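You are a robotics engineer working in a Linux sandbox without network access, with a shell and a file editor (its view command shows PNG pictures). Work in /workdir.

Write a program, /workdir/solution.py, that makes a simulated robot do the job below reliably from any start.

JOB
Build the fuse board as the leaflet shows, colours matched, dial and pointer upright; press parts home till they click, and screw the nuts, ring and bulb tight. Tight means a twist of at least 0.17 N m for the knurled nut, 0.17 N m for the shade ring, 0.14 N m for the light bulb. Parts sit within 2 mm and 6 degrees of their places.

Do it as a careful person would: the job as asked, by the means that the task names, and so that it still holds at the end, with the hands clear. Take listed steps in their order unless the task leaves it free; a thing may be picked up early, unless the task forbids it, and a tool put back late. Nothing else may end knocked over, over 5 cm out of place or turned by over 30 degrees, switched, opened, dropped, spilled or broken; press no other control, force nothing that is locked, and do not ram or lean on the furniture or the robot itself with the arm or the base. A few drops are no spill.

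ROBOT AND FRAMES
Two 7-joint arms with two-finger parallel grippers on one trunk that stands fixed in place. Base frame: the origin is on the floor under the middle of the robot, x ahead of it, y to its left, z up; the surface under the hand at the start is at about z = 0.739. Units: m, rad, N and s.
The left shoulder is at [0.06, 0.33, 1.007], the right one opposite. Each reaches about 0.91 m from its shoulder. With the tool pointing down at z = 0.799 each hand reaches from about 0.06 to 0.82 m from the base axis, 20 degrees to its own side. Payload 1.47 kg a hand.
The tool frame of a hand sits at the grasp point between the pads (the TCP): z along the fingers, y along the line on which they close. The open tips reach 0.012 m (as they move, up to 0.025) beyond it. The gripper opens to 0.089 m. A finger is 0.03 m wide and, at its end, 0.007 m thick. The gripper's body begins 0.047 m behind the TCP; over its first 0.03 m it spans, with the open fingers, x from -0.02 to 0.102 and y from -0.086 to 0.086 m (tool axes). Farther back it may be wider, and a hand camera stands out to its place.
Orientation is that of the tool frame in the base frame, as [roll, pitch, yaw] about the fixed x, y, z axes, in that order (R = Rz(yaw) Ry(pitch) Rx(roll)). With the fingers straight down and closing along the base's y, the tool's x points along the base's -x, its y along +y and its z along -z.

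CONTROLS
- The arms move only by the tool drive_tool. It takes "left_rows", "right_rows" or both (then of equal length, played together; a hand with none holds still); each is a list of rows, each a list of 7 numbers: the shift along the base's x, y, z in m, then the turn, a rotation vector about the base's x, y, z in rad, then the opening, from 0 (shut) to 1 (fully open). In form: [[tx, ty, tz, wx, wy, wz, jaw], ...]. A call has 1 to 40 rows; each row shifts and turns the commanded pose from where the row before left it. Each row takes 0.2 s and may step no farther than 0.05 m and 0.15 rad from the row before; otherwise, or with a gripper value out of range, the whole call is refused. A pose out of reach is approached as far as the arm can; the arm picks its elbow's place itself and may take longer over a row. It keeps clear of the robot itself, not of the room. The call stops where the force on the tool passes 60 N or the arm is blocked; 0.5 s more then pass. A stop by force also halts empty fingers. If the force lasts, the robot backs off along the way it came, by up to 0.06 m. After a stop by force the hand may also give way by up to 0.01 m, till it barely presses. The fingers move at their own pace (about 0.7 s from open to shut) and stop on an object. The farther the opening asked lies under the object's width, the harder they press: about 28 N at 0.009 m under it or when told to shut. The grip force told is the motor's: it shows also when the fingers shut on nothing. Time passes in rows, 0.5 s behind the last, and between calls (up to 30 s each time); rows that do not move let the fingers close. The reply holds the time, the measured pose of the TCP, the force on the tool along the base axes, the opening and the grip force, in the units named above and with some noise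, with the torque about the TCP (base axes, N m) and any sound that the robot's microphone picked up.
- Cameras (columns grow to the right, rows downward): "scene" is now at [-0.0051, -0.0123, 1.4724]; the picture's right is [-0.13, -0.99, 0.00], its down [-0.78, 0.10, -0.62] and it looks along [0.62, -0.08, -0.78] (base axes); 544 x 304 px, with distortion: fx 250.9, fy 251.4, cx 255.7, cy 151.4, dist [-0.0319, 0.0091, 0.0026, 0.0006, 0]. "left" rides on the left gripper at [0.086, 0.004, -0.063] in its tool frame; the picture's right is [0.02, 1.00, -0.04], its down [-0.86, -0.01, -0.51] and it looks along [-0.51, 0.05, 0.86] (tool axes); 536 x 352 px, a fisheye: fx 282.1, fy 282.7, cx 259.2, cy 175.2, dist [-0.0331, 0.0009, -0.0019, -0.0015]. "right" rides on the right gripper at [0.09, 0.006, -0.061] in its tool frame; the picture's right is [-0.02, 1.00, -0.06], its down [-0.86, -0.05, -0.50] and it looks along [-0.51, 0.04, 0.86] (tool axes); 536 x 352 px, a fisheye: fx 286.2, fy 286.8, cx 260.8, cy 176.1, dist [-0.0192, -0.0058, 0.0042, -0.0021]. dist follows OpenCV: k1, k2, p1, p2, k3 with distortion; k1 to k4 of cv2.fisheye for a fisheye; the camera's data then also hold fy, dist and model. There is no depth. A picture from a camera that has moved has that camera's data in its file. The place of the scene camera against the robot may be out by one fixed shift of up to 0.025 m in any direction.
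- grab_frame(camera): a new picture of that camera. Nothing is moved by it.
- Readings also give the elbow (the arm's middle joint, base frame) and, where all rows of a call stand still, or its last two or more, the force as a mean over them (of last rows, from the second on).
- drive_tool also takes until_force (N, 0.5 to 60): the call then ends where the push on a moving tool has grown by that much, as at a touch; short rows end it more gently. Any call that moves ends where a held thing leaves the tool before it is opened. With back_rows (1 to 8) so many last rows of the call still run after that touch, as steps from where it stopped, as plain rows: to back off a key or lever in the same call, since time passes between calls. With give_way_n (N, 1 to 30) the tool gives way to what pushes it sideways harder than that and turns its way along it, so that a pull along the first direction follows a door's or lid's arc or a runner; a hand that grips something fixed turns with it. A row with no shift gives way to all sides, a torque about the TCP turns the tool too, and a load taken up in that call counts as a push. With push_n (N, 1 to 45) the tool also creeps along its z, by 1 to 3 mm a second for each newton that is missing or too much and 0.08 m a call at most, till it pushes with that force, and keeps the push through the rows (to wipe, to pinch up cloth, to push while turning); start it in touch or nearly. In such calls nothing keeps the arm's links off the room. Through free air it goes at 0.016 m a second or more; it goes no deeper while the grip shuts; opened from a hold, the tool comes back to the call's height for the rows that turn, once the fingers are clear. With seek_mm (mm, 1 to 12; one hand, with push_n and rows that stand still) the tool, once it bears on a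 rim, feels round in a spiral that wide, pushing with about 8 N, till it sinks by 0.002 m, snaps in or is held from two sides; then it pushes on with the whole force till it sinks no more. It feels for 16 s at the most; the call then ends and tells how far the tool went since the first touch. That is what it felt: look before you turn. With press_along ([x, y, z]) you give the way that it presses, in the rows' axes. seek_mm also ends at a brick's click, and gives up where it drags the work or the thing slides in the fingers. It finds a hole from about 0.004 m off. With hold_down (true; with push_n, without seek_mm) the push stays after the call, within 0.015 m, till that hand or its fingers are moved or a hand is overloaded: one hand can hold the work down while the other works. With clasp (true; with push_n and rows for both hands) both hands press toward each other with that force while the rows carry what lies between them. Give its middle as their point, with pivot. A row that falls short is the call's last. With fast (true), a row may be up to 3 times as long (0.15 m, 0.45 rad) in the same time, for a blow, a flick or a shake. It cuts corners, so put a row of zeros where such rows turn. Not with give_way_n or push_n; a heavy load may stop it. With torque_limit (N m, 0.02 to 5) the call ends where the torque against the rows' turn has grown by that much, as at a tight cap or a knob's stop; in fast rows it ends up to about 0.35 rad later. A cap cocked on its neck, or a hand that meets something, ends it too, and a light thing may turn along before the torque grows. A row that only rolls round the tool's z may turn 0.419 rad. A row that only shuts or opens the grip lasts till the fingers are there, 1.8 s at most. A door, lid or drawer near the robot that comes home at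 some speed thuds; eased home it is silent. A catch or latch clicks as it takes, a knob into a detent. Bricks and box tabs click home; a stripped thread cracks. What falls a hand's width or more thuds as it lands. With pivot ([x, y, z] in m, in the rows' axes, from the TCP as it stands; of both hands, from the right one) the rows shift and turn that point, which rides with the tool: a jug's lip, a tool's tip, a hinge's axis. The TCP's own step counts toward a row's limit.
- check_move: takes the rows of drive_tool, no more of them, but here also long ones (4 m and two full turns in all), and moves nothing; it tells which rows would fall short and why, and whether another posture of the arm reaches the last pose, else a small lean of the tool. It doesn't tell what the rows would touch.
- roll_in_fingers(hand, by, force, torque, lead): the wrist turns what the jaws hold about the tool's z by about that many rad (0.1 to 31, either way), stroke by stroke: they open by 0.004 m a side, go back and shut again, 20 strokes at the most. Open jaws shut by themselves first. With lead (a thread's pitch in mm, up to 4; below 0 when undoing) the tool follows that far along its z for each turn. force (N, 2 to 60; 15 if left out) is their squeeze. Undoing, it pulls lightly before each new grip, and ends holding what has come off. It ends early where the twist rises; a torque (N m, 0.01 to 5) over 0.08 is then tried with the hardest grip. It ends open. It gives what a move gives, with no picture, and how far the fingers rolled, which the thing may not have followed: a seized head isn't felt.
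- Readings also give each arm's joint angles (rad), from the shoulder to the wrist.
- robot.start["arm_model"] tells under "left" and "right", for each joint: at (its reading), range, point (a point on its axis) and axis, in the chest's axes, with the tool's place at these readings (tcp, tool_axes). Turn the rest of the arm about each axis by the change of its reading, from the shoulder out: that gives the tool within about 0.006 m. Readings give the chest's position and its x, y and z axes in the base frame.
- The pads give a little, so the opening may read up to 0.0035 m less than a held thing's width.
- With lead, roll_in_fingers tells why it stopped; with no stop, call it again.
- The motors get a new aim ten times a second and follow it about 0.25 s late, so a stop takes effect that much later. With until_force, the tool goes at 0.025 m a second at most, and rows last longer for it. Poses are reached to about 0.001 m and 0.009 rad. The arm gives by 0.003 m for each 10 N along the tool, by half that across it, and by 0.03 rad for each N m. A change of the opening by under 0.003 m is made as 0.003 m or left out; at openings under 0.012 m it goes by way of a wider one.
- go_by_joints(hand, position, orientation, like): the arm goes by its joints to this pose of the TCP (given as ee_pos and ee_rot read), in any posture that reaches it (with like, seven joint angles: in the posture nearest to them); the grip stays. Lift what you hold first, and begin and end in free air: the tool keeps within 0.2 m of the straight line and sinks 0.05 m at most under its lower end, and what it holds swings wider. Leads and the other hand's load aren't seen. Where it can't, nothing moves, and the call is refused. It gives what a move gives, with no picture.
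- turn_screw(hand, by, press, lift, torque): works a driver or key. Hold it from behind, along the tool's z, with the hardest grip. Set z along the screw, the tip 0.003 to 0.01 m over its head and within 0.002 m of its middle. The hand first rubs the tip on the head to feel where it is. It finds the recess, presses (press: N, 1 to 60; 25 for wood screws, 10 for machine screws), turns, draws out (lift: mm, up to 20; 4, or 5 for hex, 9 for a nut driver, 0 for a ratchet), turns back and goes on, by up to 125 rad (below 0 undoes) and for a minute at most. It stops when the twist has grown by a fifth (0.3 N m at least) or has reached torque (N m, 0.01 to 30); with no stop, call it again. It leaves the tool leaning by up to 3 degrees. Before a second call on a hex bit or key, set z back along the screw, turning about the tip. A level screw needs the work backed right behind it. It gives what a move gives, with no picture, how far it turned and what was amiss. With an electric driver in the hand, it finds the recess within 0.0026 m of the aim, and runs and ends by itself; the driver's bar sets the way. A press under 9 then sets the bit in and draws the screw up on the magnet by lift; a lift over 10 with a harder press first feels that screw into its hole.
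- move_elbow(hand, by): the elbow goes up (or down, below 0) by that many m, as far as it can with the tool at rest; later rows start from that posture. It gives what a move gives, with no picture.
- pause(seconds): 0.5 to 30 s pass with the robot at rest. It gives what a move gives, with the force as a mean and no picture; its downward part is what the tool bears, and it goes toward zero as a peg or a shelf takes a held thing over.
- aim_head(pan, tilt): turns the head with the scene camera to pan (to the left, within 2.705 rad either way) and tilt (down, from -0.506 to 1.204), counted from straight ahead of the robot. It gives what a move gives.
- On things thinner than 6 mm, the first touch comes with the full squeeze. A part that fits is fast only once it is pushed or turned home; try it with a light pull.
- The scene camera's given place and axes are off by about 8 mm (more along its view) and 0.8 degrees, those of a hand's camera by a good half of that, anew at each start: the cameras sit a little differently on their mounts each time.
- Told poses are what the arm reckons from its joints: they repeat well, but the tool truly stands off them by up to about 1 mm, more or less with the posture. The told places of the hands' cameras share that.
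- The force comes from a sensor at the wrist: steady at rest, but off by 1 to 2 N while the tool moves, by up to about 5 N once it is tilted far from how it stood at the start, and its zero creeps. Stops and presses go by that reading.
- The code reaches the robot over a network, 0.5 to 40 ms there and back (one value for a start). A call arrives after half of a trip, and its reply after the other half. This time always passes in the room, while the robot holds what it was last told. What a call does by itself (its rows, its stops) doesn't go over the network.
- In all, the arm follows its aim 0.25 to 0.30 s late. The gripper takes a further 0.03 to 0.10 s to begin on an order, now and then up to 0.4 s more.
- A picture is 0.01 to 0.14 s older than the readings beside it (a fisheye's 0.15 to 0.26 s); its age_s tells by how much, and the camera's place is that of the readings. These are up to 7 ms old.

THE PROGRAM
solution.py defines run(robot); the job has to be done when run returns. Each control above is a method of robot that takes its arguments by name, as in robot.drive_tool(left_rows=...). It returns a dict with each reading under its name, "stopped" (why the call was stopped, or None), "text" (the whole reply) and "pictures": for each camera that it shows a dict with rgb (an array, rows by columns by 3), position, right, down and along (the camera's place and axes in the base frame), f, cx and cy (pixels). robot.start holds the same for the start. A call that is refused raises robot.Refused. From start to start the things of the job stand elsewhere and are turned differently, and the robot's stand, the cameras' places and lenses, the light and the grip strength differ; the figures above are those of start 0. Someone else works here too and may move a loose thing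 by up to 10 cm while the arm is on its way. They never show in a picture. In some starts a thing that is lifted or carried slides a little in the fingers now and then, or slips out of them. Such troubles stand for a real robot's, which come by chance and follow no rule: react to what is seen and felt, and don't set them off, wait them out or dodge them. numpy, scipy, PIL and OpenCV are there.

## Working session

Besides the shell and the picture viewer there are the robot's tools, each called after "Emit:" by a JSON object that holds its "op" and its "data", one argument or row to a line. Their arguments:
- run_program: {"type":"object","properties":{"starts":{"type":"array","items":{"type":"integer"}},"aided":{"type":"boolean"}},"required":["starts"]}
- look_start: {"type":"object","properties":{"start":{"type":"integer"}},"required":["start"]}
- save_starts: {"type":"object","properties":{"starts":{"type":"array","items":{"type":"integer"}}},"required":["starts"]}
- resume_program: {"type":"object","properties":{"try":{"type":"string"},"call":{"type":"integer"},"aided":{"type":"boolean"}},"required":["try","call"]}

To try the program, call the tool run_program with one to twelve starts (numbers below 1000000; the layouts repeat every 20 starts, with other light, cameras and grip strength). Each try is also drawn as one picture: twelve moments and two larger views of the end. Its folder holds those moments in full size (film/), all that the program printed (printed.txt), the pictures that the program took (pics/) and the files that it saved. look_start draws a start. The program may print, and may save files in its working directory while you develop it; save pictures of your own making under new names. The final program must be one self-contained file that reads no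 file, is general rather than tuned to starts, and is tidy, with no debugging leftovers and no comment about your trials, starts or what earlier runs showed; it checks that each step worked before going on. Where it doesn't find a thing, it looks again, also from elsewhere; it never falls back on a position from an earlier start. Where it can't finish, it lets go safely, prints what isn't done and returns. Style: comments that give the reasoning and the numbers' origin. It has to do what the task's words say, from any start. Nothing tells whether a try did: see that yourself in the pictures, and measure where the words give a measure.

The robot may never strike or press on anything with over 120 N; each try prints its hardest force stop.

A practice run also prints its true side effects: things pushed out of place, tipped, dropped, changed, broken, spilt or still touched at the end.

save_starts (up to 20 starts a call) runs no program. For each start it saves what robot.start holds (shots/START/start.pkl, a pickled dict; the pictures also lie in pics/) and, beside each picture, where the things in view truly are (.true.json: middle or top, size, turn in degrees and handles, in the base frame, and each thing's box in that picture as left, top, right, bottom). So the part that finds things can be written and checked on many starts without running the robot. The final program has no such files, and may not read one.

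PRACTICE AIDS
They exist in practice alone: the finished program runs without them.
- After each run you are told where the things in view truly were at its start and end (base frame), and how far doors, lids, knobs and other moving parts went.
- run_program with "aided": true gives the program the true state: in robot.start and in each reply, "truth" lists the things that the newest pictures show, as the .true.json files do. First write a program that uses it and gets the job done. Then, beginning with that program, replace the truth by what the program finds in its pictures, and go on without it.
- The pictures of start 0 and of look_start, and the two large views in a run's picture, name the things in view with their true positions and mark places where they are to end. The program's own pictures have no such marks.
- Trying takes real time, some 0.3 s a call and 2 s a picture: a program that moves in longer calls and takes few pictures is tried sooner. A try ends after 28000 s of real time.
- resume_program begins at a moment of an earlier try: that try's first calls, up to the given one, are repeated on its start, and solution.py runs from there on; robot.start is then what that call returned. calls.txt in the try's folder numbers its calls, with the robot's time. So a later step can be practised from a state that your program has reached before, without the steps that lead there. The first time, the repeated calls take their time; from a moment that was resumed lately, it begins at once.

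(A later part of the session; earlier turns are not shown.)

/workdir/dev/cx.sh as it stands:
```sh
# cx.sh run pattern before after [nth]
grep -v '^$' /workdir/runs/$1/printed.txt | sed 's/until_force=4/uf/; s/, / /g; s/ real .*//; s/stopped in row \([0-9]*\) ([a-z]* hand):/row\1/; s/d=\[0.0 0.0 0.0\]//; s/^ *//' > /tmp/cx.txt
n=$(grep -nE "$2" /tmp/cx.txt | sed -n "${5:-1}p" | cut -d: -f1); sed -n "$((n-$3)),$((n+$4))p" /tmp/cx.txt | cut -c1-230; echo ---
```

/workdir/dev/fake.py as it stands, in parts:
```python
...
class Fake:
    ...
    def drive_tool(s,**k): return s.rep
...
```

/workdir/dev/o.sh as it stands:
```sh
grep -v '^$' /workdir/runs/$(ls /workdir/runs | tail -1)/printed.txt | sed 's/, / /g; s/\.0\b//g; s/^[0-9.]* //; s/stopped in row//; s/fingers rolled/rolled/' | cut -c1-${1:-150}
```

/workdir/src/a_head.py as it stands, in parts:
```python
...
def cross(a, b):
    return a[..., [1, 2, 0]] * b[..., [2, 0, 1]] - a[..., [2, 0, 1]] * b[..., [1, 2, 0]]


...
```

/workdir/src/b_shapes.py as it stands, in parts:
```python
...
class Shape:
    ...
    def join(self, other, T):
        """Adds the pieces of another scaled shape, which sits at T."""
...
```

View /workdir/runs/017_start0/film.png

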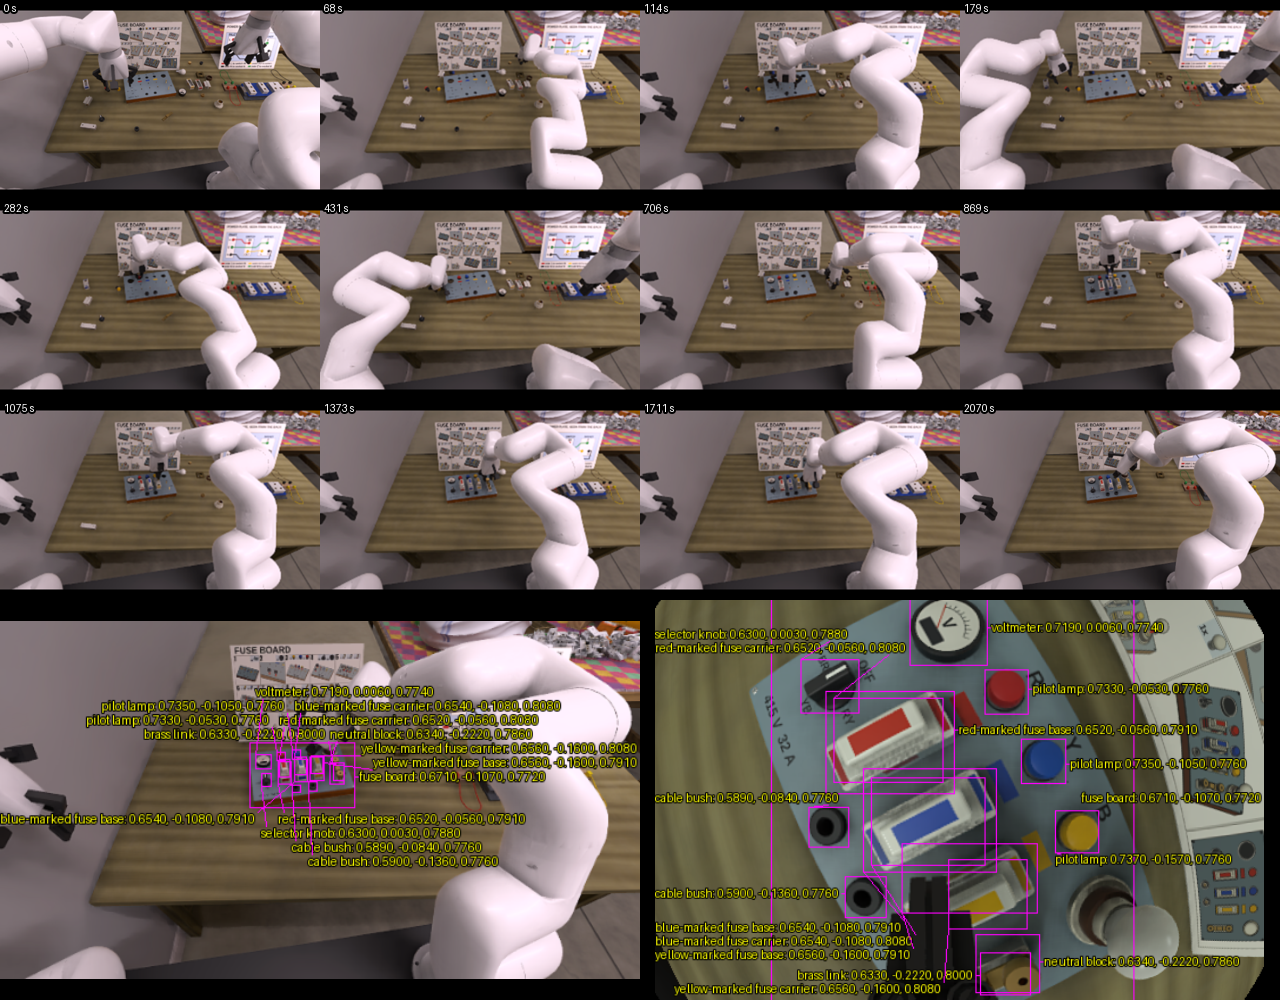

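```bash
cd /workdir && for d in runs/01[0-8]_*; do if grep -q "pop" $d/printed.txt; then echo "## $d"; grep -v '^$' $d/printed.txt | grep -n -B1 -A2 "heard.*pop" | sed 's/until_force=4/uf/; s/, / /g; s/ real .*//; s/stopped in row \([0-9]*\) ([a-z]* hand):/row\1/; s/d=\[0.0 0.0 0.0\]//; s/  */ /g; s/it has come off its thread and is still held/OFF/' | cut -c1-200 | head -24; fi; done
```

```text
## runs/011_start0
165- 188.5 r drive uf d=[0.6 -0.1 -7.9] [732.7 -199.6 872.5] F [-0.1 -0.6 -1.8] g42.5 
166: 191.1 r drive uf d=[-0.2 -0.4 -21.6] [733.3 -200.2 858.0] F [0.2 -0.3 -0.7] g42.5 row10 FORCE heard: pop
167- insert left 7.1 of 18.0
168- 192.1 r drive [733.3 -200.2 858.0] F [0.1 -0.3 -1.3] g48.0 heard: snap
## runs/011_start13
157- 164.0 l drive uf d=[0.2 -0.1 -1.9] [559.4 203.4 841.2] F [-0.1 -0.3 0.4] g39.5 
158: 167.6 l drive uf d=[0.2 -0.3 -31.5] [559.9 203.4 815.7] F [-0.2 -0.5 1.0] g39.5 row15 FORCE heard: pop
159- insert left 6.0 of 27.6
160- 236.7 l roll_ by=31 force=15 torque=0.22 lead=3 [559.5 203.9 810.5] F [0.1 -0.3 0.9] g60.0 the twist at the wrist rose to the torque asked for heard: snap fingers rolled: 13.09 strokes: 7 stopped
--
220- 292.5 r drive uf d=[0.3 0.1 -8.0] [545.3 204.9 870.9] F [-0.3 0.7 -0.6] g42.0 
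221: 295.3 r drive uf d=[0.1 -0.2 -22.4] [544.9 205.0 852.9] F [-0.3 0.6 -0.1] g42.0 row11 FORCE heard: pop
222- insert left 4.4 of 18.1
223- 296.3 r drive [545.9 204.4 852.7] F [-0.3 0.5 -0.5] g48.0 heard: snap
## runs/011_start5
127- 119.5 r drive uf d=[0.0 0.1 -1.8] [660.9 -220.3 845.0] F [-0.3 -0.2 0.1] g44.5 
128: 123.1 r drive uf d=[0.1 0.0 -34.2] [661.0 -220.1 819.1] F [-0.3 -0.4 1.1] g43.6 row15 FORCE heard: pop
129- insert left 8.3 of 30.2
130- 188.2 r roll_ by=31 force=15 torque=0.22 lead=3 [661.1 -221.0 818.8] F [-0.4 -0.4 -0.2] g64.4 fingers rolled: 20.769 strokes: 7
## runs/011_start9
192- insert left 30.0 of 30.7
193: 212.5 r drive push_n=8 seek_mm=3 press_along=[0 0 -1] [661.4 -91.9 828.3] F [3.4 -3.3 8.7] g44.4 the right tool went since the first touch: [-0.0078 -0.0017 0.0008] heard: pop
194- 213.5 r drive uf d=[8.5 1.8 -7.7] [661.7 -92.0 828.5] F [0.3 -0.5 0.4] g44.4 row2 FORCE
195- after seek left 7.9 of 30.7
## runs/012_start5
23-140.6 d[14.4 2.4 32.0 0.0] [660.3 -218.8 815.9] yaw 2.10 F [-0.4 -0.3 -0.3] T [0.03 -0.06 0.0] g43.2/25 
24:157.2 roll{'by': 31 'force': 15 'torque': 0.22 'lead': 3} [661.5 -221.1 814.3] yaw 0.18 F [-0.5 0.0 0.1] T [0.03 -0.06 0.0] g43.2/28 OFF heard: pop fingers rolled: 5.061 strokes: 3
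## runs/017_start0
1577-1960.5 r drive uf d=[0.4 0.5 -7.9] [733.4 -218.5 864.7] F [0.5 -0.1 -0.1] g53.9 
1578:2009.2 r roll_ by=31 torque=0.18200000000000002 lead=3.6 [733.0 -218.8 859.1] F [0.3 -0.3 -0.2] g42.5 OFF heard: pop fingers rolled: 11.17 strokes: 6 stopped: it has come off its thread and is st
1579- SCREW light bulb went 5.6 OFF
1580-2010.2 r drive [733.0 -218.8 859.0] F [0.7 -0.3 -0.4] g53.9 heard: snap
## runs/017_start13
1404-1700.4 l drive uf d=[0.0 0.0 -4.6] [560.2 203.7 816.1] F [0.2 -0.2 1.2] g46.5 
1405:1708.8 l roll_ by=31 torque=0.22100000000000003 lead=3 [560.3 204.2 814.2] F [-0.1 -0.1 1.2] g40.0 OFF heard: pop fingers rolled: 5.411 strokes: 2 stopped: it has come off its thread and is still
1406- SCREW shade ring went 1.9 OFF
1407-1709.8 l drive [560.4 204.3 814.1] F [0.1 -0.2 1.3] g52.5 heard: snap
--
1515-1865.8 l drive uf d=[0.5 -0.9 -7.3] [557.9 203.7 862.3] F [0.1 -0.4 1.1] g54.8 
1516:1929.4 l roll_ by=31 torque=0.18200000000000002 lead=3.6 [559.6 204.3 862.2] F [0.0 -0.5 1.3] g63.3 heard: pop fingers rolled: 17.453 strokes: 7
1517- SCREW light bulb went 0.1 None
1518-1930.3 l drive [559.6 204.2 862.2] F [0.0 -0.6 1.2] g55.3 
--
1618-2031.9 l drive d=[0.0 0.0 27.8] [408.3 -55.2 848.3] F [-0.1 -0.6 0.5] g42.8 
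1619:2033.7 l go_by DQ=[-0.08 -0.03 0.1 -0.0 -0.05 -0.0 0.04] [491.4 111.4 926.1] F [-0.5 -0.3 0.4] g42.8 heard: pop
1620-2035.1 l go_by [553.6 196.7 935.8] F [-1.1 -0.4 0.5] g42.8 
1621-2038.7 l drive uf d=[0.1 0.2 -72.2] [553.6 197.1 863.1] F [-0.4 -0.3 0.6] g42.8 
## runs/017_start5
772- in hand [0.74 0.66 0.41 0.38 0.17] px 0.5 TRUE-est(tool) [-0.5 0. 0.2] tilt 0 yaw -90.0/90
773: 774.4 r drive d=[0.0 0.0 80.0] [577.4 -38.7 877.7] F [-0.2 -0.4 -0.8] g81.6 heard: pop
774- 775.2 r go_by [576.7 -95.7 878.9] F [-0.6 0.1 -0.8] g81.6 
775- 776.0 r drive [577.2 -95.9 878.8] F [-0.3 -0.1 -1.0] g81.6 
--
1692- in hand [0.74 0.68 0.35 0.34 0.27] px 0.8 TRUE-est(tool) [-0.7 0.2 0.5] tilt 0 yaw -90.0/91
1693:1780.7 r drive d=[0.0 0.0 80.0] [577.0 -151.6 879.6] F [0.0 -0.3 -0.3] g19.2 row4 the held thing left the tool heard: pop
1694-1781.9 r drive [577.0 -151.6 879.4] F [-0.3 -0.3 0.1] g0.0 
1695-1782.6 r drive d=[0.0 0.0 12.3] [576.2 -151.9 891.4] F [-0.2 -0.4 0.1] g0.0 
## runs/017_start9
1703-2079.4 r drive uf d=[0.1 0.0 -7.1] [665.5 -92.0 877.8] F [0.4 -0.7 -0.7] g59.7 
1704:2084.1 r roll_ by=31 torque=0.18200000000000002 lead=3.6 [665.2 -92.1 877.8] F [0.1 -1.0 -0.4] g46.7 OFF heard: pop fingers rolled: 1.047 strokes: 1 stopped: it has come off its thread and is sti
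1705- SCREW light bulb went 0.0 OFF
1706-2085.1 r drive [665.2 -92.1 877.8] F [0.2 -1.1 -0.7] g59.7 heard: snap
## runs/018_start11
288- 327.3 r drive uf d=[-0.2 -0.1 -7.5] [710.9 -80.9 870.8] F [-0.1 0.0 -0.1] g58.0 
289: 331.9 r roll_ by=31 torque=0.18200000000000002 lead=3.6 [710.4 -81.3 870.5] F [-0.4 -0.2 -0.6] g45.6 OFF heard: pop fingers rolled: 1.047 strokes: 1 stopped: it has come off its thread and is sti
290- SCREW light bulb went 0.3 OFF
291- 332.8 r drive [710.6 -81.2 870.6] F [-0.1 -0.2 -0.5] g58.0 heard: snap
## runs/018_start13
257- 332.0 l drive uf d=[-0.4 -0.6 -8.2] [558.9 203.5 862.2] F [-0.4 -0.1 0.9] g54.5 
258: 338.4 l roll_ by=31 torque=0.18200000000000002 lead=3.6 [560.2 204.3 861.0] F [-0.6 1.3 1.5] g42.0 OFF heard: pop fingers rolled: 2.793 strokes: 2 stopped: it has come off its thread and is still
259- SCREW light bulb went 1.2 OFF
260- 339.4 l drive [560.1 204.1 861.0] F [-0.1 -0.3 1.0] g54.8 heard: snap
--
279- twists [0.01 0.01 0.01 0.02 0.01 0.02 0.02 0.01 0.01 0.01 0.02 0.01 0.01 0. 0.01]
280: 400.2 l roll_ by=31 torque=0.18200000000000002 lead=3.6 [559.3 204.0 857.6] F [-0.2 -0.3 1.2] g42.8 OFF heard: pop fingers rolled: 7.47 strokes: 5 stopped: it has come off its thread and is still
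281- SCREW light bulb went 3.5 OFF
282- 401.2 l drive [559.3 204.0 857.6] F [-0.1 -0.3 1.1] g54.5 
## runs/018_start19
330- 357.9 r drive uf d=[-0.6 0.4 -8.8] [688.1 -19.6 862.6] F [0.4 -0.2 0.4] g54.4 
331: 373.5 r roll_ by=31 torque=0.18200000000000002 lead=3.6 [687.5 -18.7 862.6] F [0.6 -0.2 0.8] g41.5 OFF heard: pop fingers rolled: 2.496 strokes: 3 stopped: it has come off its thread and is still
332- SCREW light bulb went 0.0 OFF
333- 374.4 r drive [687.5 -18.6 862.6] F [0.5 0.0 0.5] g54.4 heard: snap
## runs/018_start9
311- 355.6 r drive uf d=[-0.8 -0.1 -8.1] [668.1 -90.4 878.7] F [0.1 -0.6 -0.4] g59.2 
312: 373.3 r roll_ by=31 torque=0.18200000000000002 lead=3.6 [671.5 -92.4 877.3] F [3.5 -1.6 0.1] g47.3 OFF heard: pop fingers rolled: 5.411 strokes: 3 stopped: it has come off its thread and is still
313- SCREW light bulb went 1.4 OFF
314- 374.2 r drive [669.6 -90.4 875.7] F [0.2 -0.3 -0.3] g59.7 
```

```bash
cd /workdir && grep -v '^$' runs/019_start13/printed.txt | sed 's/, / /g; s/\.0\b//g; s/^[0-9.]* //; s/stopped in row//; s/fingers rolled/rolled/' | cut -c1-170 | head -60
```

```text
start [558.5 203.5 862.2] yaw -0.03 F [-0.4 -0.1 0.9] T [0 -0.03 -0.02] g54.5/0 
d[0 0 0 0] [558.3 203.8 862.1] yaw -0.03 F [-0.5 2.2 1.3] T [0.09 0.07 -0.02] g42/28 
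d[0 0 -0.23 -0.4] [558.9 204.1 862] yaw -0.43 F [-0.3 2.7 1] T [0.05 0.02 0.01] g42/27 
d[0 0 -0.23 -0.4] [559.1 204.3 861.7] yaw -0.83 F [-0.5 2.5 0.9] T [0.05 -0.01 0] g42/28 
d[0 0 -0.23 -0.4] [559.3 204.5 861.5] yaw -1.23 F [1.5 2.9 0.8] T [0.02 -0.02 0.01] g42/28 
d[0 0 -0.23 -0.4] [559.4 203.6 861.6] yaw -1.62 F [0.9 2.4 1] T [0.21 -0.09 -0.01] g42/28  heard: pop
d[0 0 0 0] [559.1 203.4 861.7] yaw -1.62 F [-0.3 -0.2 0.9] T [0.02 -0.01 -0.03] g54.8/0  heard: snap
d[0 0 0 2.4] [559.3 203.2 861.9] yaw 0.78 F [-0.3 -0.2 1.1] T [0.02 -0.03 -0.03] g54.8/0 
d[0 0 0 0] [559.1 203.2 861.9] yaw 0.78 F [-0.2 -0.1 1.1] T [0.01 0 0] g42.5/28 
d[1 0 0 0] [559.2 203.2 861.9] yaw 0.78 F [-2.7 0 1.9] T [0.02 0.03 0] g42.5/28 
d[1 0 0 0] [560.4 203.6 861.9] yaw 0.78 F [-2.5 0.2 1.3] T [0.03 0.17 -0.02] g42.5/28  heard: pop
d[-2 0 0 0] [559.1 203.6 861.7] yaw 0.78 F [-0.1 -0.4 1.1] T [0.05 0 -0.02] g42.5/28 
d[0 0 0 0] [559.1 203.5 861.7] yaw 0.78 F [-0.1 -0.4 1] T [0.05 0.01 -0.02] g55.3/0 
d[0 0 0 0] [559.2 203.3 862] yaw 0.78 F [-0.2 -0.5 1] T [-0.02 0 -0.02] g42/28 
d[0 1 0 0] [559 203.7 861.9] yaw 0.78 F [0.2 -1.8 1] T [-0.08 -0.04 -0.02] g42/28 
d[0 1 0 0] [558.9 203.9 861.8] yaw 0.78 F [0.4 -2.7 0.9] T [-0.18 -0.05 -0.03] g42/28 
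d[0 1 0 0] [558.8 204.2 861.8] yaw 0.77 F [0.7 -3.7 0.8] T [-0.28 -0.08 -0.02] g42/28 
d[0 1 0 0] [558.7 204.9 861.9] yaw 0.77 F [1.1 -4.8 0.7] T [-0.37 -0.09 -0.03] g42/28 
d[0 1 0 0] [558.6 205.5 862.1] yaw 0.77 F [1 -5.2 0.9] T [-0.43 -0.12 -0.03] g42/27 
d[0 1 0 0] [559 205.8 862] yaw 0.77 F [-0.3 -6 2.4] T [-0.42 -0.04 -0.03] g42/28 
d[0 1 0 0] [559 205.8 862] yaw 0.77 F [0 -6 2.2] T [-0.41 -0.04 -0.03] g42/27 
d[0 -7 0 0] [559.3 204.4 861.7] yaw 0.78 F [-0.3 0 2.5] T [0 -0.01 -0.03] g42/28 
d[0 0 0 0] [558.9 203.4 861.3] yaw 0.78 F [-0.3 -0.2 0.9] T [0.02 0 -0.03] g54.8/0 
d[0 0 0 0] [558.9 203.4 861.3] yaw 0.78 F [-0.3 -0.1 0.9] T [0.01 -0.02 -0.03] g42/28 
d[0 0 1 0] [558.9 203.4 862.3] yaw 0.78 F [-0.2 -0.5 0.5] T [0.06 0 -0.03] g42/27 
d[0 0 1 0] [558.9 203.3 863.2] yaw 0.78 F [-0.1 -0.2 0.5] T [0.03 0.02 -0.03] g42/27 
d[0 0 1 0] [559.4 203.2 864.1] yaw 0.78 F [-0.1 -0.3 0.4] T [0.04 0.02 -0.04] g42/27 
d[0 0 1 0] [559.2 203.3 864.8] yaw 0.78 F [-0.2 -0.2 0.4] T [0.02 0 -0.04] g42/28 
d[0 0 1 0] [559.2 203.4 866] yaw 0.78 F [-0.2 -0.3 0.4] T [0.03 0.01 -0.04] g42/27 
d[0 0 1 0] [559.3 203.5 867.4] yaw 0.78 F [-0.3 -0.2 0.3] T [0.02 -0.01 -0.04] g42/28 
d[0 0 1 0] [558.3 203.2 868.4] yaw 0.78 F [-0.4 -0.3 0.2] T [0.03 -0.02 -0.04] g42/28 
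d[0 0 -7 0] [558.5 203.2 861.3] yaw 0.78 F [-0.1 0 1.5] T [0.01 -0.01 -0.01] g42/28 
d[0 0 0 0] [558.5 203.2 861.3] yaw 0.78 F [-0.4 -0.2 1] T [0.02 -0.02 -0.01] g54.8/0 
d[0 0 0 0] [558.6 203.1 861.5] yaw 0.78 F [-0.4 -0.3 1.1] T [0.02 -0.03 -0.01] g42/28 
```

```bash
cd /workdir && grep -v '^$' runs/020_start13/printed.txt | sed 's/, / /g; s/\.0\b//g; s/^[0-9.]* //; s/stopped in row//; s/fingers rolled/rolled/; s/yaw [-0-9.]* //' | cut -c1-130 | head -70; grep -h "PRESS lamp holder" runs/01[78]*/printed.txt; grep -h -B12 "PRESS lamp holder" runs/018_start13/printed.txt | cut -c1-150
```

```text
start [558.5 203.5 862.2] F [-0.4 -0.1 0.9] T [0 -0.03 -0.02] g54.5/0 
d[0 1.5 0 0] [558.6 204.8 862.2] F [-0.1 -0.2 0.9] T [0.03 0.02 -0.02] g54.5/0 
d[0 0 0 0] [558.8 204.3 862.8] F [0.3 -2.9 0.8] T [0.07 -0.17 -0.01] g42/28 
d[-3 0.8 -8 0] [558.6 204.3 862.8] F [-0.5 -3 14.1] T [0.14 0.09 -0.02] g42/28  heard: pop
d[0 0 -0.46 -0.8] [558.7 204.9 862.1] F [-1.1 -1.7 13.5] T [0.2 0.05 0] g42/28 
d[0 0 -0.46 -0.8] [559.4 205.2 861.6] F [1.8 -1.7 11.7] T [-0.03 0 -0.01] g42/28 
d[0 0 -0.46 -0.8] [559.8 205 861.2] F [2.5 -2.5 11.1] T [-0.14 0.05 0] g42/28 
d[1.5 0 0 0] [560.1 204.7 861.3] F [0.9 -1.7 12.2] T [-0.07 0.13 -0.02] g42/28 
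d[1.5 0 0 0] [560.3 204.7 861.3] F [-4.6 -1.2 14.9] T [-0.06 0.12 -0.03] g42/28 
d[1.5 0 0 0] [560.6 204.8 861.4] F [-6.8 -1.1 16.1] T [-0.05 0.19 -0.06] g42/28 
d[1.5 0 0 0] [561.5 204.8 861.3] F [-8 -1.1 16.4] T [-0.03 0.29 -0.06] g42/28 
d[1.5 0 0 0] [562 204.8 861.4] F [-10 -1 17.1] T [-0.01 0.42 -0.06] g42/28 
d[-7.5 -0 -0 0] [560 205 861.3] F [3 -2.1 10.7] T [-0.05 -0.02 -0.03] g42/28 
d[0 -1.5 0 0] [560.3 204.9 861.2] F [2.4 -0.3 11.8] T [0 0.06 -0.04] g42/27 
d[0 -1.5 0 0] [560.1 204.8 861.2] F [2.8 1 11.7] T [0.04 -0.01 -0.04] g42/28 
d[0 -1.5 0 0] [560.2 204.6 861.3] F [2 3.4 12.3] T [0.09 0 -0.04] g42/28 
d[0 -1.5 0 0] [560.2 204.2 861.2] F [1.5 4.6 12.8] T [0.17 0 -0.04] g42/27 
d[0 -1.5 0 0] [560.2 203.9 861.3] F [0.5 5.8 13.4] T [0.23 -0.03 -0.03] g42/28 
d[-0 7.5 -0 0] [560.1 204.7 861.1] F [2.4 -2 11.3] T [0.01 0.02 -0.01] g42/27 
d[3 -0.8 8 0] [559.7 204.7 861.1] F [2 -1.7 0.9] T [-0.1 -0.2 -0.02] g42/28 
d[0 0 1.5 0] [559.9 204.6 863.5] F [1.8 -0.9 1.1] T [-0.04 -0.2 -0.03] g42/28 
d[0 0 1.5 0] [559.6 204.5 863.7] F [3 -0.8 -0.9] T [-0.03 -0.3 -0.03] g42/27 
d[0 0 1.5 0] [559.2 204.6 864.9] F [2.8 -0.8 -0.6] T [0 -0.27 -0.04] g42/28 
d[0 0 1.5 0] [558.8 204.4 866.4] F [2.9 -0.6 -1] T [-0.03 -0.29 -0.03] g42/28 
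d[0 0 1.5 0] [558.9 205.1 868.4] F [0.3 -0.3 0.2] T [0.02 -0.04 -0.03] g42/28 
d[0 0 1.5 0] [558.5 205 870.4] F [-0.2 -0.2 0.3] T [0.02 0 -0.03] g42/28 
d[-0 -0 -9 0] [559.7 204.8 862.5] F [-0.2 -0.6 3.3] T [-0.04 0.03 -0.03] g42/27 
d[1 0 0 0] [559.7 204.7 862.4] F [-0.3 -0.4 3.9] T [-0.03 -0.01 -0.04] g42/28 
d[1 0 0 0] [560.2 204.9 862.3] F [-0.9 -0.6 4.1] T [0.01 0.05 -0.03] g42/28 
d[1 0 0 0] [560.5 204.8 862.3] F [-1.8 -0.3 4.5] T [-0.01 0.1 -0.03] g42/27 
d[1 0 0 0] [561.5 204.4 862.4] F [-3.3 -0.3 4.9] T [0.01 0.23 -0.04] g42/28 
d[1 0 0 0] [562 204.4 862.4] F [-5.3 -0.1 6.1] T [-0.01 0.36 -0.03] g42/27 
d[1 0 0 0] [561.9 204.5 862.3] F [-5.9 -0.1 6.2] T [0 0.39 -0.04] g42/28 
d[-6 0 0 0] [559.3 204.8 862.2] F [1.6 -0.8 3.1] T [-0.03 -0.14 -0.04] g42/28 
d[0 0 14 0] [558.3 204.8 875.2] F [-0.2 -0.2 0.4] T [0.02 -0.01 -0.03] g42/27 
d[0 0 -16 0]{'until_force': 4} [559.1 204.7 862.8] F [-0.3 -0.4 1.7] T [0.01 -0.02 -0.03] g42/28  7 (left hand): the force on the 
d[0 0 0 0] [558.8 204.8 862.5] F [-0.3 -0.4 1] T [0.05 -0.01 -0.03] g55.3/0 
d[0 0 45 0] [558.4 205.3 907.1] F [-0.3 -0.3 0.9] T [0.05 -0.01 -0.03] g55.3/0 
d[0 0 0 0] [558.5 205.3 907.2] F [-0.4 -0.4 1] T [0.06 -0.03 -0.03] g0/23 
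d[0 0 -25 0]{'until_force': 4} [559.7 204.8 890.2] F [-0.3 -0.3 1.6] T [0.03 0 -0.02] g0/23  11 (left hand): the force on the tool
d[-7 2 -18 0] [558.2 205.3 888.6] F [-0.9 0.4 26.3] T [0.07 0.07 -0.06] g0/22 
d[7 -2 18 0] [558.3 205.3 889.6] F [-0.3 -0.4 0.9] T [0.06 -0.02 -0.03] g0/22 
d[0 0 15 0] [557.8 204.8 904.9] F [-0.4 -0.6 1] T [0.08 -0.01 -0.04] g0/23 
d[0 0 0 0] [558.5 204.5 904.6] F [-0.3 -0.2 0.7] T [0.02 -0.01 -0.03] g55.3/0 
d[0 0 -42.1 0]{'until_force': 4} [558.3 204.8 862.2] F [-0.3 -0.4 1.1] T [0.04 -0.01 -0.04] g55.3/0 
d[0 0 0 0] [558.4 204.7 862.5] F [-0.3 -0.4 1.1] T [0.04 -0.02 -0.03] g42/27 
d[0 0 40 0] [558.1 204.5 903.2] F [-0.4 -0.4 0.2] T [0.06 -0.02 -0.03] g42/28 
d[0 0 -42 0]{'until_force': 4} [558.5 204.4 864.1] F [-0.2 -0.1 0.8] T [0.02 0.01 -0.04] g42/28  20 (left hand): the force on the 
d[0 0 0 0] [558.5 204.4 864] F [-0.1 -0.3 1.1] T [0.03 0.02 -0.03] g55.3/0 
d[0 0 45 0] [558.2 205 908.5] F [-0.2 -0.5 1] T [0.05 0 -0.02] g55.3/0 
d[0 0 0 0] [558.3 204.8 908.7] F [-0.2 -0.4 1.1] T [0.05 0.01 -0.02] g0/18 
d[0 0 -25 0]{'until_force': 4} [558.9 204.7 890.2] F [-0.1 0 1.8] T [0 0.03 -0.03] g0/17  11 (left hand): the force on the tool ch
d[-7 2 -18 0] [557.6 204.9 888.6] F [-0.7 0.6 25.5] T [0.04 0.09 -0.03] g0/22 
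d[7 -2 18 0] [557.8 204.9 889.6] F [-0.1 -0.4 1] T [0.04 0.01 -0.02] g0/18 
d[0 0 15 0] [558.5 204.2 904.6] F [-0.2 -0.1 1] T [0 0 -0.03] g0/17 
d[0 0 0 0] [558.6 204.3 904.5] F [-0.2 -0.1 1] T [0 -0.01 -0.03] g54.8/0 
d[0 0 -40.5 0]{'until_force': 4} [558.3 203.8 864.9] F [-0.2 -0.3 1.2] T [0.03 -0.01 -0.01] g54.8/0 
d[0 0 0 0] [558 204.6 865.2] F [0 -0.3 1] T [0.03 0.01 -0.01] g42/28 
    PRESS lamp holder lean 0 touch 2.5 end 2.5 0
    PRESS lamp holder lean 0 touch 2.8 end 1.6 0
    PRESS lamp holder lean 0 touch 3.1 end 2.0 0
    PRESS lamp holder lean 8 touch 1.3 end -4.7 0
    PRESS lamp holder lean 0 touch 1.6 end 0.4 0
    PRESS lamp holder lean 16 touch 1.5 end 0.1 0
    PRESS lamp holder lean 8 touch 1.2 end 1.2 -1
    PRESS lamp holder lean 8 touch 1.3 end 1.3 -1
    PRESS lamp holder lean 8 touch 1.2 end 1.3 -1
    PRESS lamp holder lean 8 touch 1.0 end 1.4 -1
    PRESS lamp holder lean 8 touch 1.2 end 0.3 0
    PRESS lamp holder lean 0 touch 1.7 end 0.3 0
    PRESS lamp holder lean 0 touch 1.7 end 0.3 0
    board moved [ 0.1 -0. ] -0.05 agree 0.90
    seated 
  99.2 l drive d=[0.0, 0.2, 11.0] [559.6, 203.5, 882.2] F [0.2, -0.3, 0.2] g0.0 
  99.9 l drive d=[0.2, -0.2, 0.4] [559.5, 203.4, 881.9] F [0.1, -0.2, 0.3] g0.0 
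 100.7 l drive d=[0.3, -0.1, 0.7] [560.0, 203.4, 883.6] F [0.2, -0.3, 0.2] g0.0 
 103.1 l drive until_force=4 d=[-0.2, -0.1, -44.0] [560.5, 203.3, 839.3] F [0.1, -0.5, 0.4] g0.0 
 104.6 l drive until_force=4 d=[-0.7, -0.0, -9.3] [560.3, 203.3, 835.6] F [-0.2, -0.3, 1.0] g0.0 stopped in row 5 (left hand): FORCE
 105.8 l drive d=[-2.6, 0.7, -6.0] [560.0, 203.4, 835.3] F [0.6, -0.3, 9.1] g0.0 
 106.9 l drive d=[-2.2, 0.7, -6.0] [559.5, 203.3, 834.1] F [0.5, -0.4, 17.6] g0.0  heard: snap
 107.9 l drive d=[4.3, -1.0, 9.1] [559.8, 203.1, 834.3] F [0.0, 0.3, 3.8] g0.0 
 108.7 l drive d=[0.8, 0.1, 1.5] [559.8, 203.1, 834.4] F [0.2, -0.3, 0.8] g0.0 
 109.8 l drive until_force=4 d=[0.0, 0.2, -4.4] [559.8, 203.0, 834.4] F [0.0, -0.7, 1.0] g0.0 stopped in row 3 (left hand): FORCE
    PRESS lamp holder lean 0 touch 1.6 end 0.4 0
```

```bash
cd /workdir && cat > dev/raw.py <<'E'
import numpy as np
PLAIN = ('clock', 'left_', 'right_', 'chest', 'head pan', 'left joints', 'right joints', 'stops so far', 'stopped', 'hardest press')
class H:
    def __init__(s,robot,side,jaw): s.r,s.side,s.jaw,s.loud,s.n=robot,side,jaw,True,0; s.show('start',robot.start)
    def show(s,tag,rep):
        s.rep=rep; n=s.side; s.p=np.array(rep[n+'_ee_pos'])*1000; s.F=np.array(rep[n+'_ft_force']); s.T=np.array(rep[n+'_torque']); s.text=rep.get('text','')
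        heard=' '.join(l for l in s.text.split('\n') if l.startswith('heard')); s.n+=heard.count('snap')-heard.count('pop')
        if s.loud or heard: print('%.1f'%rep['clock'],tag,s.p.round(1).tolist(),'F',rep[n+'_ft_force'],'T',rep[n+'_torque'],'g%.1f'%(rep[n+'_finger_gap']*1000),(rep.get('stopped') or '')[-40:],*[l for l in s.text.split('\n') if not l.startswith(PLAIN)],flush=True)
        return rep
    def d(s,x=0,y=0,z=0,wz=0,gap=None,n=1,wx=0,wy=0,**k):
        if gap is not None: s.jaw=gap/89
        return s.show('d%s%s'%([round(float(v),2) for v in (x,y,z,wz)],k or ''),s.r.drive_tool(**{s.side+'_rows':[[float(v) for v in (x/1000/n,y/1000/n,z/1000/n,wx/n,wy/n,wz/n,s.jaw)]]*n},**k))
    def to(s,p,**k):
        for _ in range(2): v=np.array(p)-s.p; s.d(*v,n=int(np.linalg.norm(v)/20)+1,**k)
    def now(s,tag): l,s.loud=s.loud,True; n=s.n; s.show(tag,s.rep); s.loud=l; s.n=n
    def roll(s,**k):
        s.show('roll%s'%k,s.r.roll_in_fingers(hand=s.side,**k)); s.jaw=s.rep[s.side+'_finger_gap']/.089; return s.rep
E
cat dev/raw.py > solution.py; cat >> solution.py <<'E'
def run(robot):
    h=H(robot,'left',54.8/89); h.loud=False; c=np.array([558.9,203.5,862.2])
    def pop(dx,dy):
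        h.to(c); h.d(gap=0)
        for i in range(12):
            if h.n<0: break
            h.d(x=dx,y=dy)
    for i,(dx,dy) in enumerate([(.6,0),(-.6,0),(0,.6),(0,-.6),(.6,0),(-.6,0),(0,.6),(0,-.6),(.6,0),(.6,0)]):
        print('0 trial',i); pop(dx,dy)
        if i>=4: h.d(n=10)
        if i>=6: h.d(z=2)
        h.d(gap=54); h.d(n=5)
        if h.n<0: break
    def flange():
        h.d(z=60,n=3); h.d(gap=0); h.d(x=41,n=2); h.d(wy=.14); h.to([598.5,203.5,840]); h.to([598.5,203.5,815])
        h.d(z=-14,n=7,until_force=4); h.now('flange touch')
        for k in range(5):
            h.d(-2.4+.5*(h.F[0]+.3),.6+.5*(h.F[1]+.3),-6,n=2); h.now('press')
            if h.n>=0: break
        for j in range(k+1): h.d(2.4+.4*(h.F[0]+.3),-.6+.4*(h.F[1]+.3),6,n=2)
        h.d(z=10); h.d(x=3,z=100,n=5); h.d(wy=-.14); h.d(gap=54); h.to(c+[0,0,60]); h.now('after')
    if h.n<0: flange()
    print('0 n',h.n)
    print('\n'*2500)
E
```

```text
(no output)
```

Emit:
{"op": "resume_program", "data": {
  "try": "018_start13",
  "call": 182
}}

```text
start 13: the program ran to its end; ended at 364 s after 30 calls; force stops 0; side effects: none; picture: runs/022_start13/film.png
truly, at the start (base frame, m): fuse board middle [0.443, 0.147, 0.768], turned -1.0 degrees; neutral block middle [0.554, -0.061, 0.744], turned 19.0 degrees; brass link middle [0.694, 0.08, 0.741], turned -87.0 degrees; blue-marked fuse base middle [0.714, 0.575, 0.749], turned 103.0 degrees; blue-marked fuse carrier middle [0.387, 0.38, 0.748], turned -154.0 degrees; pilot lamp middle [0.677, 0.459, 0.749], turned -8.0 degrees; red-marked fuse base middle [0.668, -0.1, 0.749], turned 6.0 degrees; red-marked fuse carrier middle [0.695, 0.165, 0.748], turned -92.0 degrees; pilot lamp middle [0.645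, 0.22, 0.749], turned -11.0 degrees; yellow-marked fuse base middle [0.54, 0.364, 0.749], turned 12.0 degrees; yellow-marked fuse carrier middle [0.728, 0.283, 0.748], turned 77.0 degrees; pilot lamp middle [0.501, 0.535, 0.749], turned 122.0 degrees; voltmeter middle [0.672, -0.328, 0.751], turned 140.0 degrees; selector knob middle [0.589, 0.415, 0.746], turned 5.0 degrees; cable bush middle [0.435, -0.29, 0.745], turned 29.0 degrees; cable bush middle [0.433, -0.149, 0.745], turned -72.0 degrees
truly, at the end (base frame, m): fuse board middle [0.443, 0.148, 0.768], turned -2.0 degrees; neutral block middle [0.554, -0.061, 0.744], turned 19.0 degrees; brass link middle [0.694, 0.08, 0.741], turned -87.0 degrees; blue-marked fuse base middle [0.714, 0.575, 0.749], turned 103.0 degrees; blue-marked fuse carrier middle [0.387, 0.38, 0.748], turned -154.0 degrees; pilot lamp middle [0.677, 0.459, 0.749], turned -8.0 degrees; red-marked fuse base middle [0.668, -0.1, 0.749], turned 6.0 degrees; red-marked fuse carrier middle [0.695, 0.165, 0.748], turned -92.0 degrees; pilot lamp middle [0.645, 0.22, 0.749], turned -11.0 degrees; yellow-marked fuse base middle [0.54, 0.364, 0.749], turned 12.0 degrees; yellow-marked fuse carrier middle [0.728, 0.283, 0.748], turned 77.0 degrees; pilot lamp middle [0.501, 0.535, 0.749], turned 122.0 degrees; voltmeter middle [0.672, -0.328, 0.751], turned 140.0 degrees; selector knob middle [0.589, 0.415, 0.746], turned 5.0 degrees; cable bush middle [0.435, -0.29, 0.745], turned 29.0 degrees; cable bush middle [0.433, -0.149, 0.745], turned -72.0 degrees
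```

```bash
cd /workdir && sh dev/o.sh
```

```text
start [558.5 203.5 862.2] F [-0.4 -0.1 0.9] T [0 -0.03 -0.02] g54.5 
trial 0
d[0 0 0 0] [559.5 203.5 862.7] F [0.5 0 0.9] T [0.02 -0.02 -0.03] g42  heard: pop
flange touch [599.7 203 806.8] F [-0.6 -0.3 3.1] T [0.03 0.03 -0.04] g0 row's line as far along as the tool got
press [599.3 203.3 805.9] F [2 -0.9 9.7] T [0.01 0.02 -0.02] g0 
press [599.3 203.3 805.9] F [0.8 -0.4 19.7] T [0.03 0.2 -0.03] g0 
press [599.4 203.4 805.9] F [-1.8 -0.8 30.1] T [0.03 0.43 -0.02] g0 
press [599.3 203.5 806] F [-0.8 -1.3 38.6] T [0.02 0.5 -0.02] g0 
press [599.2 203.5 806] F [0.7 -0.7 46.7] T [0.03 0.59 -0.03] g0 
after [559.1 203.7 921.8] F [-0.3 -0.2 0.9] T [0.02 -0.01 -0.03] g54 
n -1
```

```bash
cd /workdir && grep -v '^$' runs/017_start13/printed.txt | sed -n '1516,1760p' | grep -E "PRESS|SCREW|insert|heard|trying|PUSHED|plan" | cut -c1-140; grep -v '^$' runs/017_start5/printed.txt | sed -n '773,830p' | grep -E "PRESS|SCREW|insert|heard|trying|PUSHED|plan" | cut -c1-140;  grep -v '^$' runs/012_start5/printed.txt | sed 's/, / /g; s/\.0\b//g; s/yaw [-0-9.]* //'| cut -c1-150 | head -40;  grep -v '^$' runs/013_start5/printed.txt | sed 's/, / /g; s/\.0\b//g; s/yaw [-0-9.]* //'| grep -E "heard|roll" | cut -c1-190 | head -20
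```

```text
1929.4 l roll_ by=31 torque=0.18200000000000002 lead=3.6 [559.6, 204.3, 862.2] F [0.0, -0.5, 1.3] g63.3  heard: pop fingers rolled: 17.453 s
    SCREW light bulb went 0.1 None
    PRESS light bulb lean 0 touch 4.3 end 3.2 -1
    PRESS light bulb lean 0 touch 3.0 end 3.4 -1
    PRESS light bulb lean 0 touch 3.1 end 3.1 -1
light bulb: it did not go home; trying again
    plan 2.54 left lean -38>41 w42.8 o54.8 False [ 0.4079 -0.0557  0.7687] None
    plan 2.51 left lean -38>41 w42.8 o54.8 False [ 0.4079 -0.0557  0.7687] None
2033.7 l go_by DQ=[-0.08, -0.03, 0.1, -0.0, -0.05, -0.0, 0.04] [491.4, 111.4, 926.1] F [-0.5, -0.3, 0.4] g42.8  heard: pop
light bulb: something is in the way; trying again
    plan 2.57 left lean -38>41 w42.8 o54.8 False [ 0.4079 -0.0557  0.7687] None
light bulb: it was not where it had been; trying again
    plan 4.23 left lean 27>27 w42.8 o89.0 False [ 0.3875 -0.0734  0.7716] None
    plan 4.19 left lean 27>27 w42.8 o89.0 False [ 0.3875 -0.0734  0.7716] None
    plan 0.82 left lean -18>60 w42.8 o54.8 True [0.553 0.216 0.848] None
    plan 0.76 left lean -18>60 w42.8 o54.8 True [0.5498 0.1948 0.848 ] None
    insert left 13.5 of 18.1
    PRESS light bulb lean 0 touch 8.7 end 8.7 0
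    PRESS light bulb lean 0 touch 8.8 end 8.8 0
    PRESS light bulb lean 0 touch 8.8 end 8.8 0
light bulb: it did not go home; trying again
 774.4 r drive d=[0.0, 0.0, 80.0] [577.4, -38.7, 877.7] F [-0.2, -0.4, -0.8] g81.6  heard: pop
    insert left 3.5 of 10.4
    PRESS fuse base lean 0 touch 0.4 end 0.6 -1
    PRESS fuse base lean 0 touch 0.2 end 0.4 -1
119.5 start [661.1 -220.4 845.1] F [-0.3 -0.2 0.1] T [0.02 -0.03 -0.01] g44.5/28 
121.2 d[0 0 -22.6 0] [660.8 -220.3 821.9] F [-0.3 -0.2 0.1] T [0.02 -0.06 0.01] g44.5/28 
122 d[0 0 -0.5 0] [660.8 -220.3 822] F [-0.2 -0.2 0.1] T [0.03 -0.03 0.01] g44.5/28 
122.7 d[0 0 -0.5 0] [660.8 -220.3 820.9] F [-0.1 -0.3 0.2] T [0.03 -0.02 0.01] g44.5/28 
123.5 d[0 0 -0.5 0] [660.8 -220.3 821] F [-0.2 -0.2 0.2] T [0.02 -0.03 0.01] g44.5/28 
124.2 d[0 0 -0.5 0] [661 -220.5 819.8] F [-0.2 -0.2 0.4] T [0.01 -0.02 0] g43.6/27 
124.9 d[0 0 -0.5 0] [661 -220.3 820] F [-0.2 -0.1 0.1] T [0 -0.02 0.01] g43.6/27 
126.5 d[0 0 -0.5 0] [660.9 -220 818.7] F [-1.2 -1.9 -0.5] T [0.01 -0.12 0.01] g43.6/26 
128 d[0 0 -0.5 0] [661.1 -219.7 818.3] F [-0.5 -0.7 0] T [0 -0.07 0.01] g43.6/26 
128.7 d[0 0 -0.5 0] [661 -219.7 818.2] F [-0.4 -0.4 -0.1] T [-0.01 -0.06 0.01] g43.6/26 
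129.5 d[0 0 -0.5 0] [661.1 -219.7 818.3] F [-0.3 -0.4 0] T [0.01 -0.04 0.01] g43.6/27 
130.2 d[0 0 -0.5 0] [661.5 -219.9 818] F [-0.6 -0.4 1.5] T [0.01 -0.06 0.01] g43.6/26 
131 d[0 0 -0.5 0] [661.5 -219.9 818] F [-0.1 -0.5 2.2] T [0.01 -0.05 0.02] g43.6/26 
131.7 d[0 0 -0.5 0] [661.5 -219.9 818] F [-1.2 -0.5 4.1] T [-0.01 0 0.01] g43.6/26 
132.7 d[-1.8 -0.3 -4 0] [661.4 -219.9 818] F [-0.3 -0.8 8.6] T [-0.03 0.05 0.02] g43.6/26 
133.6 d[-1.8 -0.3 -4 0] [661.2 -220 818] F [1 -0.1 12.5] T [-0.04 0.04 0.01] g43.6/26 
134.5 d[-1.8 -0.3 -4 0] [661.1 -219.9 817.8] F [0.2 -0.4 17.2] T [-0.07 0.09 0.01] g43.6/26 
135.5 d[-1.8 -0.3 -4 0] [660.6 -219.7 817.4] F [1.3 -0.7 20.4] T [-0.06 0.07 0.02] g43.6/26 
136.4 d[-1.8 -0.3 -4 0] [660.2 -219.7 815.7] F [3.2 0.1 22.3] T [0.01 -0.06 -0.03] g43.6/27 
137.4 d[-1.8 -0.3 -4 0] [659.4 -219.2 808.1] F [10.6 1.9 15.7] T [-0.18 0.23 0.09] g43.2/25 
138.3 d[-1.8 -0.3 -4 0] [659.4 -219.2 808.1] F [10.3 2 21.5] T [-0.22 0.4 0.09] g43.2/26 
139.2 d[-1.8 -0.3 -4 0] [659.3 -219.1 808.1] F [11.2 1.8 26] T [-0.26 0.51 0.11] g43.2/26 
140.6 d[14.4 2.4 32 0] [660.3 -218.8 815.9] F [-0.4 -0.3 -0.3] T [0.03 -0.06 0] g43.2/25 
157.2 roll{'by': 31 'force': 15 'torque': 0.22 'lead': 3} [661.5 -221.1 814.3] F [-0.5 0 0.1] T [0.03 -0.06 0] g43.2/28 it has come off its thread and
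174.5 roll{'by': 31 'force': 15 'torque': 0.22 'lead': 3} [661 -221.2 813] F [-0.5 -0.1 0.3] T [0.01 -0.08 0] g65.7/0 the twist at the wrist rose to the torque asked for fingers rolled: 13.7
```

```bash
cd /workdir && cat dev/raw.py > solution.py; cat >> solution.py <<'E'
def run(robot):
    h=H(robot,'left',54.8/89); h.loud=False; c=np.array([559.3,203.5,862.2])
    h.d(z=45,n=3); h.d(gap=0); h.to(c+[0,0,38]); h.d(n=4); zero=np.r_[h.F,h.T]
    def M(tag=''):
        w=np.r_[h.F,h.T]-zero; m=w[3:]+np.cross([0,0,(h.p[2]-774)/1000],w[:3]); print(0,tag,h.p.round(1).tolist(),'F',w[:3].round(1).tolist(),'M',m.round(2).tolist()); return w
    h.d(z=-10,n=10,until_force=4); w=M('touch')
    for i in range(12):
        if w[2]>15: break
        h.d(-.6+.4*w[0],.15+.4*w[1],-1.5); w=M('down')
    for dx,dy in ((0,1),(0,-1),(0,-1),(0,1),(1,0),(-1,0)):
        for i in range(6):
            if h.n<0: break
            h.d(dx,dy); w=M('side')
    print('\n'*2500)
E
```

```text
(no output)
```

Emit:
{"op": "resume_program", "data": {
  "try": "018_start13",
  "call": 182
}}

```text
start 13: the program ran to its end; ended at 348 s after 17 calls; force stops 0; side effects: fb bulb is still touched; picture: runs/023_start13/film.png
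truly, at the start (base frame, m): fuse board middle [0.443, 0.147, 0.768], turned -1.0 degrees; neutral block middle [0.554, -0.061, 0.744], turned 19.0 degrees; brass link middle [0.694, 0.08, 0.741], turned -87.0 degrees; blue-marked fuse base middle [0.714, 0.575, 0.749], turned 103.0 degrees; blue-marked fuse carrier middle [0.387, 0.38, 0.748], turned -154.0 degrees; pilot lamp middle [0.677, 0.459, 0.749], turned -8.0 degrees; red-marked fuse base middle [0.668, -0.1, 0.749], turned 6.0 degrees; red-marked fuse carrier middle [0.695, 0.165, 0.748], turned -92.0 degrees; pilot lamp middle [0.645, 0.22, 0.749], turned -11.0 degrees; yellow-marked fuse base middle [0.54, 0.364, 0.749], turned 12.0 degrees; yellow-marked fuse carrier middle [0.728, 0.283, 0.748], turned 77.0 degrees; pilot lamp middle [0.501, 0.535, 0.749], turned 122.0 degrees; voltmeter middle [0.672, -0.328, 0.751], turned 140.0 degrees; selector knob middle [0.589, 0.415, 0.746], turned 5.0 degrees; cable bush middle [0.435, -0.29, 0.745], turned 29.0 degrees; cable bush middle [0.433, -0.149, 0.745], turned -72.0 degrees
truly, at the end (base frame, m): fuse board middle [0.443, 0.148, 0.768], turned -2.0 degrees; neutral block middle [0.554, -0.061, 0.744], turned 19.0 degrees; brass link middle [0.694, 0.08, 0.741], turned -87.0 degrees; blue-marked fuse base middle [0.714, 0.575, 0.749], turned 103.0 degrees; blue-marked fuse carrier middle [0.387, 0.38, 0.748], turned -154.0 degrees; pilot lamp middle [0.677, 0.459, 0.749], turned -8.0 degrees; red-marked fuse base middle [0.668, -0.1, 0.749], turned 6.0 degrees; red-marked fuse carrier middle [0.695, 0.165, 0.748], turned -92.0 degrees; pilot lamp middle [0.645, 0.22, 0.749], turned -11.0 degrees; yellow-marked fuse base middle [0.54, 0.364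, 0.749], turned 12.0 degrees; yellow-marked fuse carrier middle [0.728, 0.283, 0.748], turned 77.0 degrees; pilot lamp middle [0.501, 0.535, 0.749], turned 122.0 degrees; voltmeter middle [0.672, -0.328, 0.751], turned 140.0 degrees; selector knob middle [0.589, 0.415, 0.746], turned 5.0 degrees; cable bush middle [0.435, -0.29, 0.745], turned 29.0 degrees; cable bush middle [0.433, -0.149, 0.745], turned -72.0 degrees
```

```bash
cd /workdir && sh dev/o.sh
```

```text
start [558.5 203.5 862.2] F [-0.4 -0.1 0.9] T [0 -0.03 -0.02] g54.5 
touch [559.4 203 890.9] F [0 0.1 0] M [-0.02 0.01 0.02]
down [559.3 203 890.5] F [1.3 0.4 2.2] M [-0.07 0.14 0.02]
down [559.5 203 890.4] F [-0.6 0.4 6.5] M [-0.06 0 0.02]
down [559.3 203.1 890.4] F [0.1 -0.2 7.5] M [-0.04 0.06 0.02]
down [559.2 203.1 890.4] F [0.5 0 10.3] M [-0.03 0.09 0.02]
down [559.2 203.1 890.4] F [0 0 12.4] M [-0.02 0.06 0.01]
down [559.1 203 890.4] F [0.4 0.4 15.2] M [-0.06 0.12 0.01]
side [559.1 203.2 890.4] F [1 -0.6 14.7] M [0.01 0.18 0.03]
side [559 203.3 890.4] F [1.5 -1.9 14.4] M [0.13 0.2 0.04]
side [559.2 203.4 890.4] F [0.1 -3.4 14.9] M [0.29 0.09 0.04]
side [559.2 203.5 890.4] F [0.3 -4.8 14.8] M [0.43 0.11 0.04]
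d[0 1 0 0] [559 204.9 890.6] F [-0.3 -4.7 16.5] T [-0.1 0.06 -0.03] g0  heard: pop
side [559 204.9 890.6] F [-0.2 -4.3 15.4] M [0.36 0.03 0.01]
```

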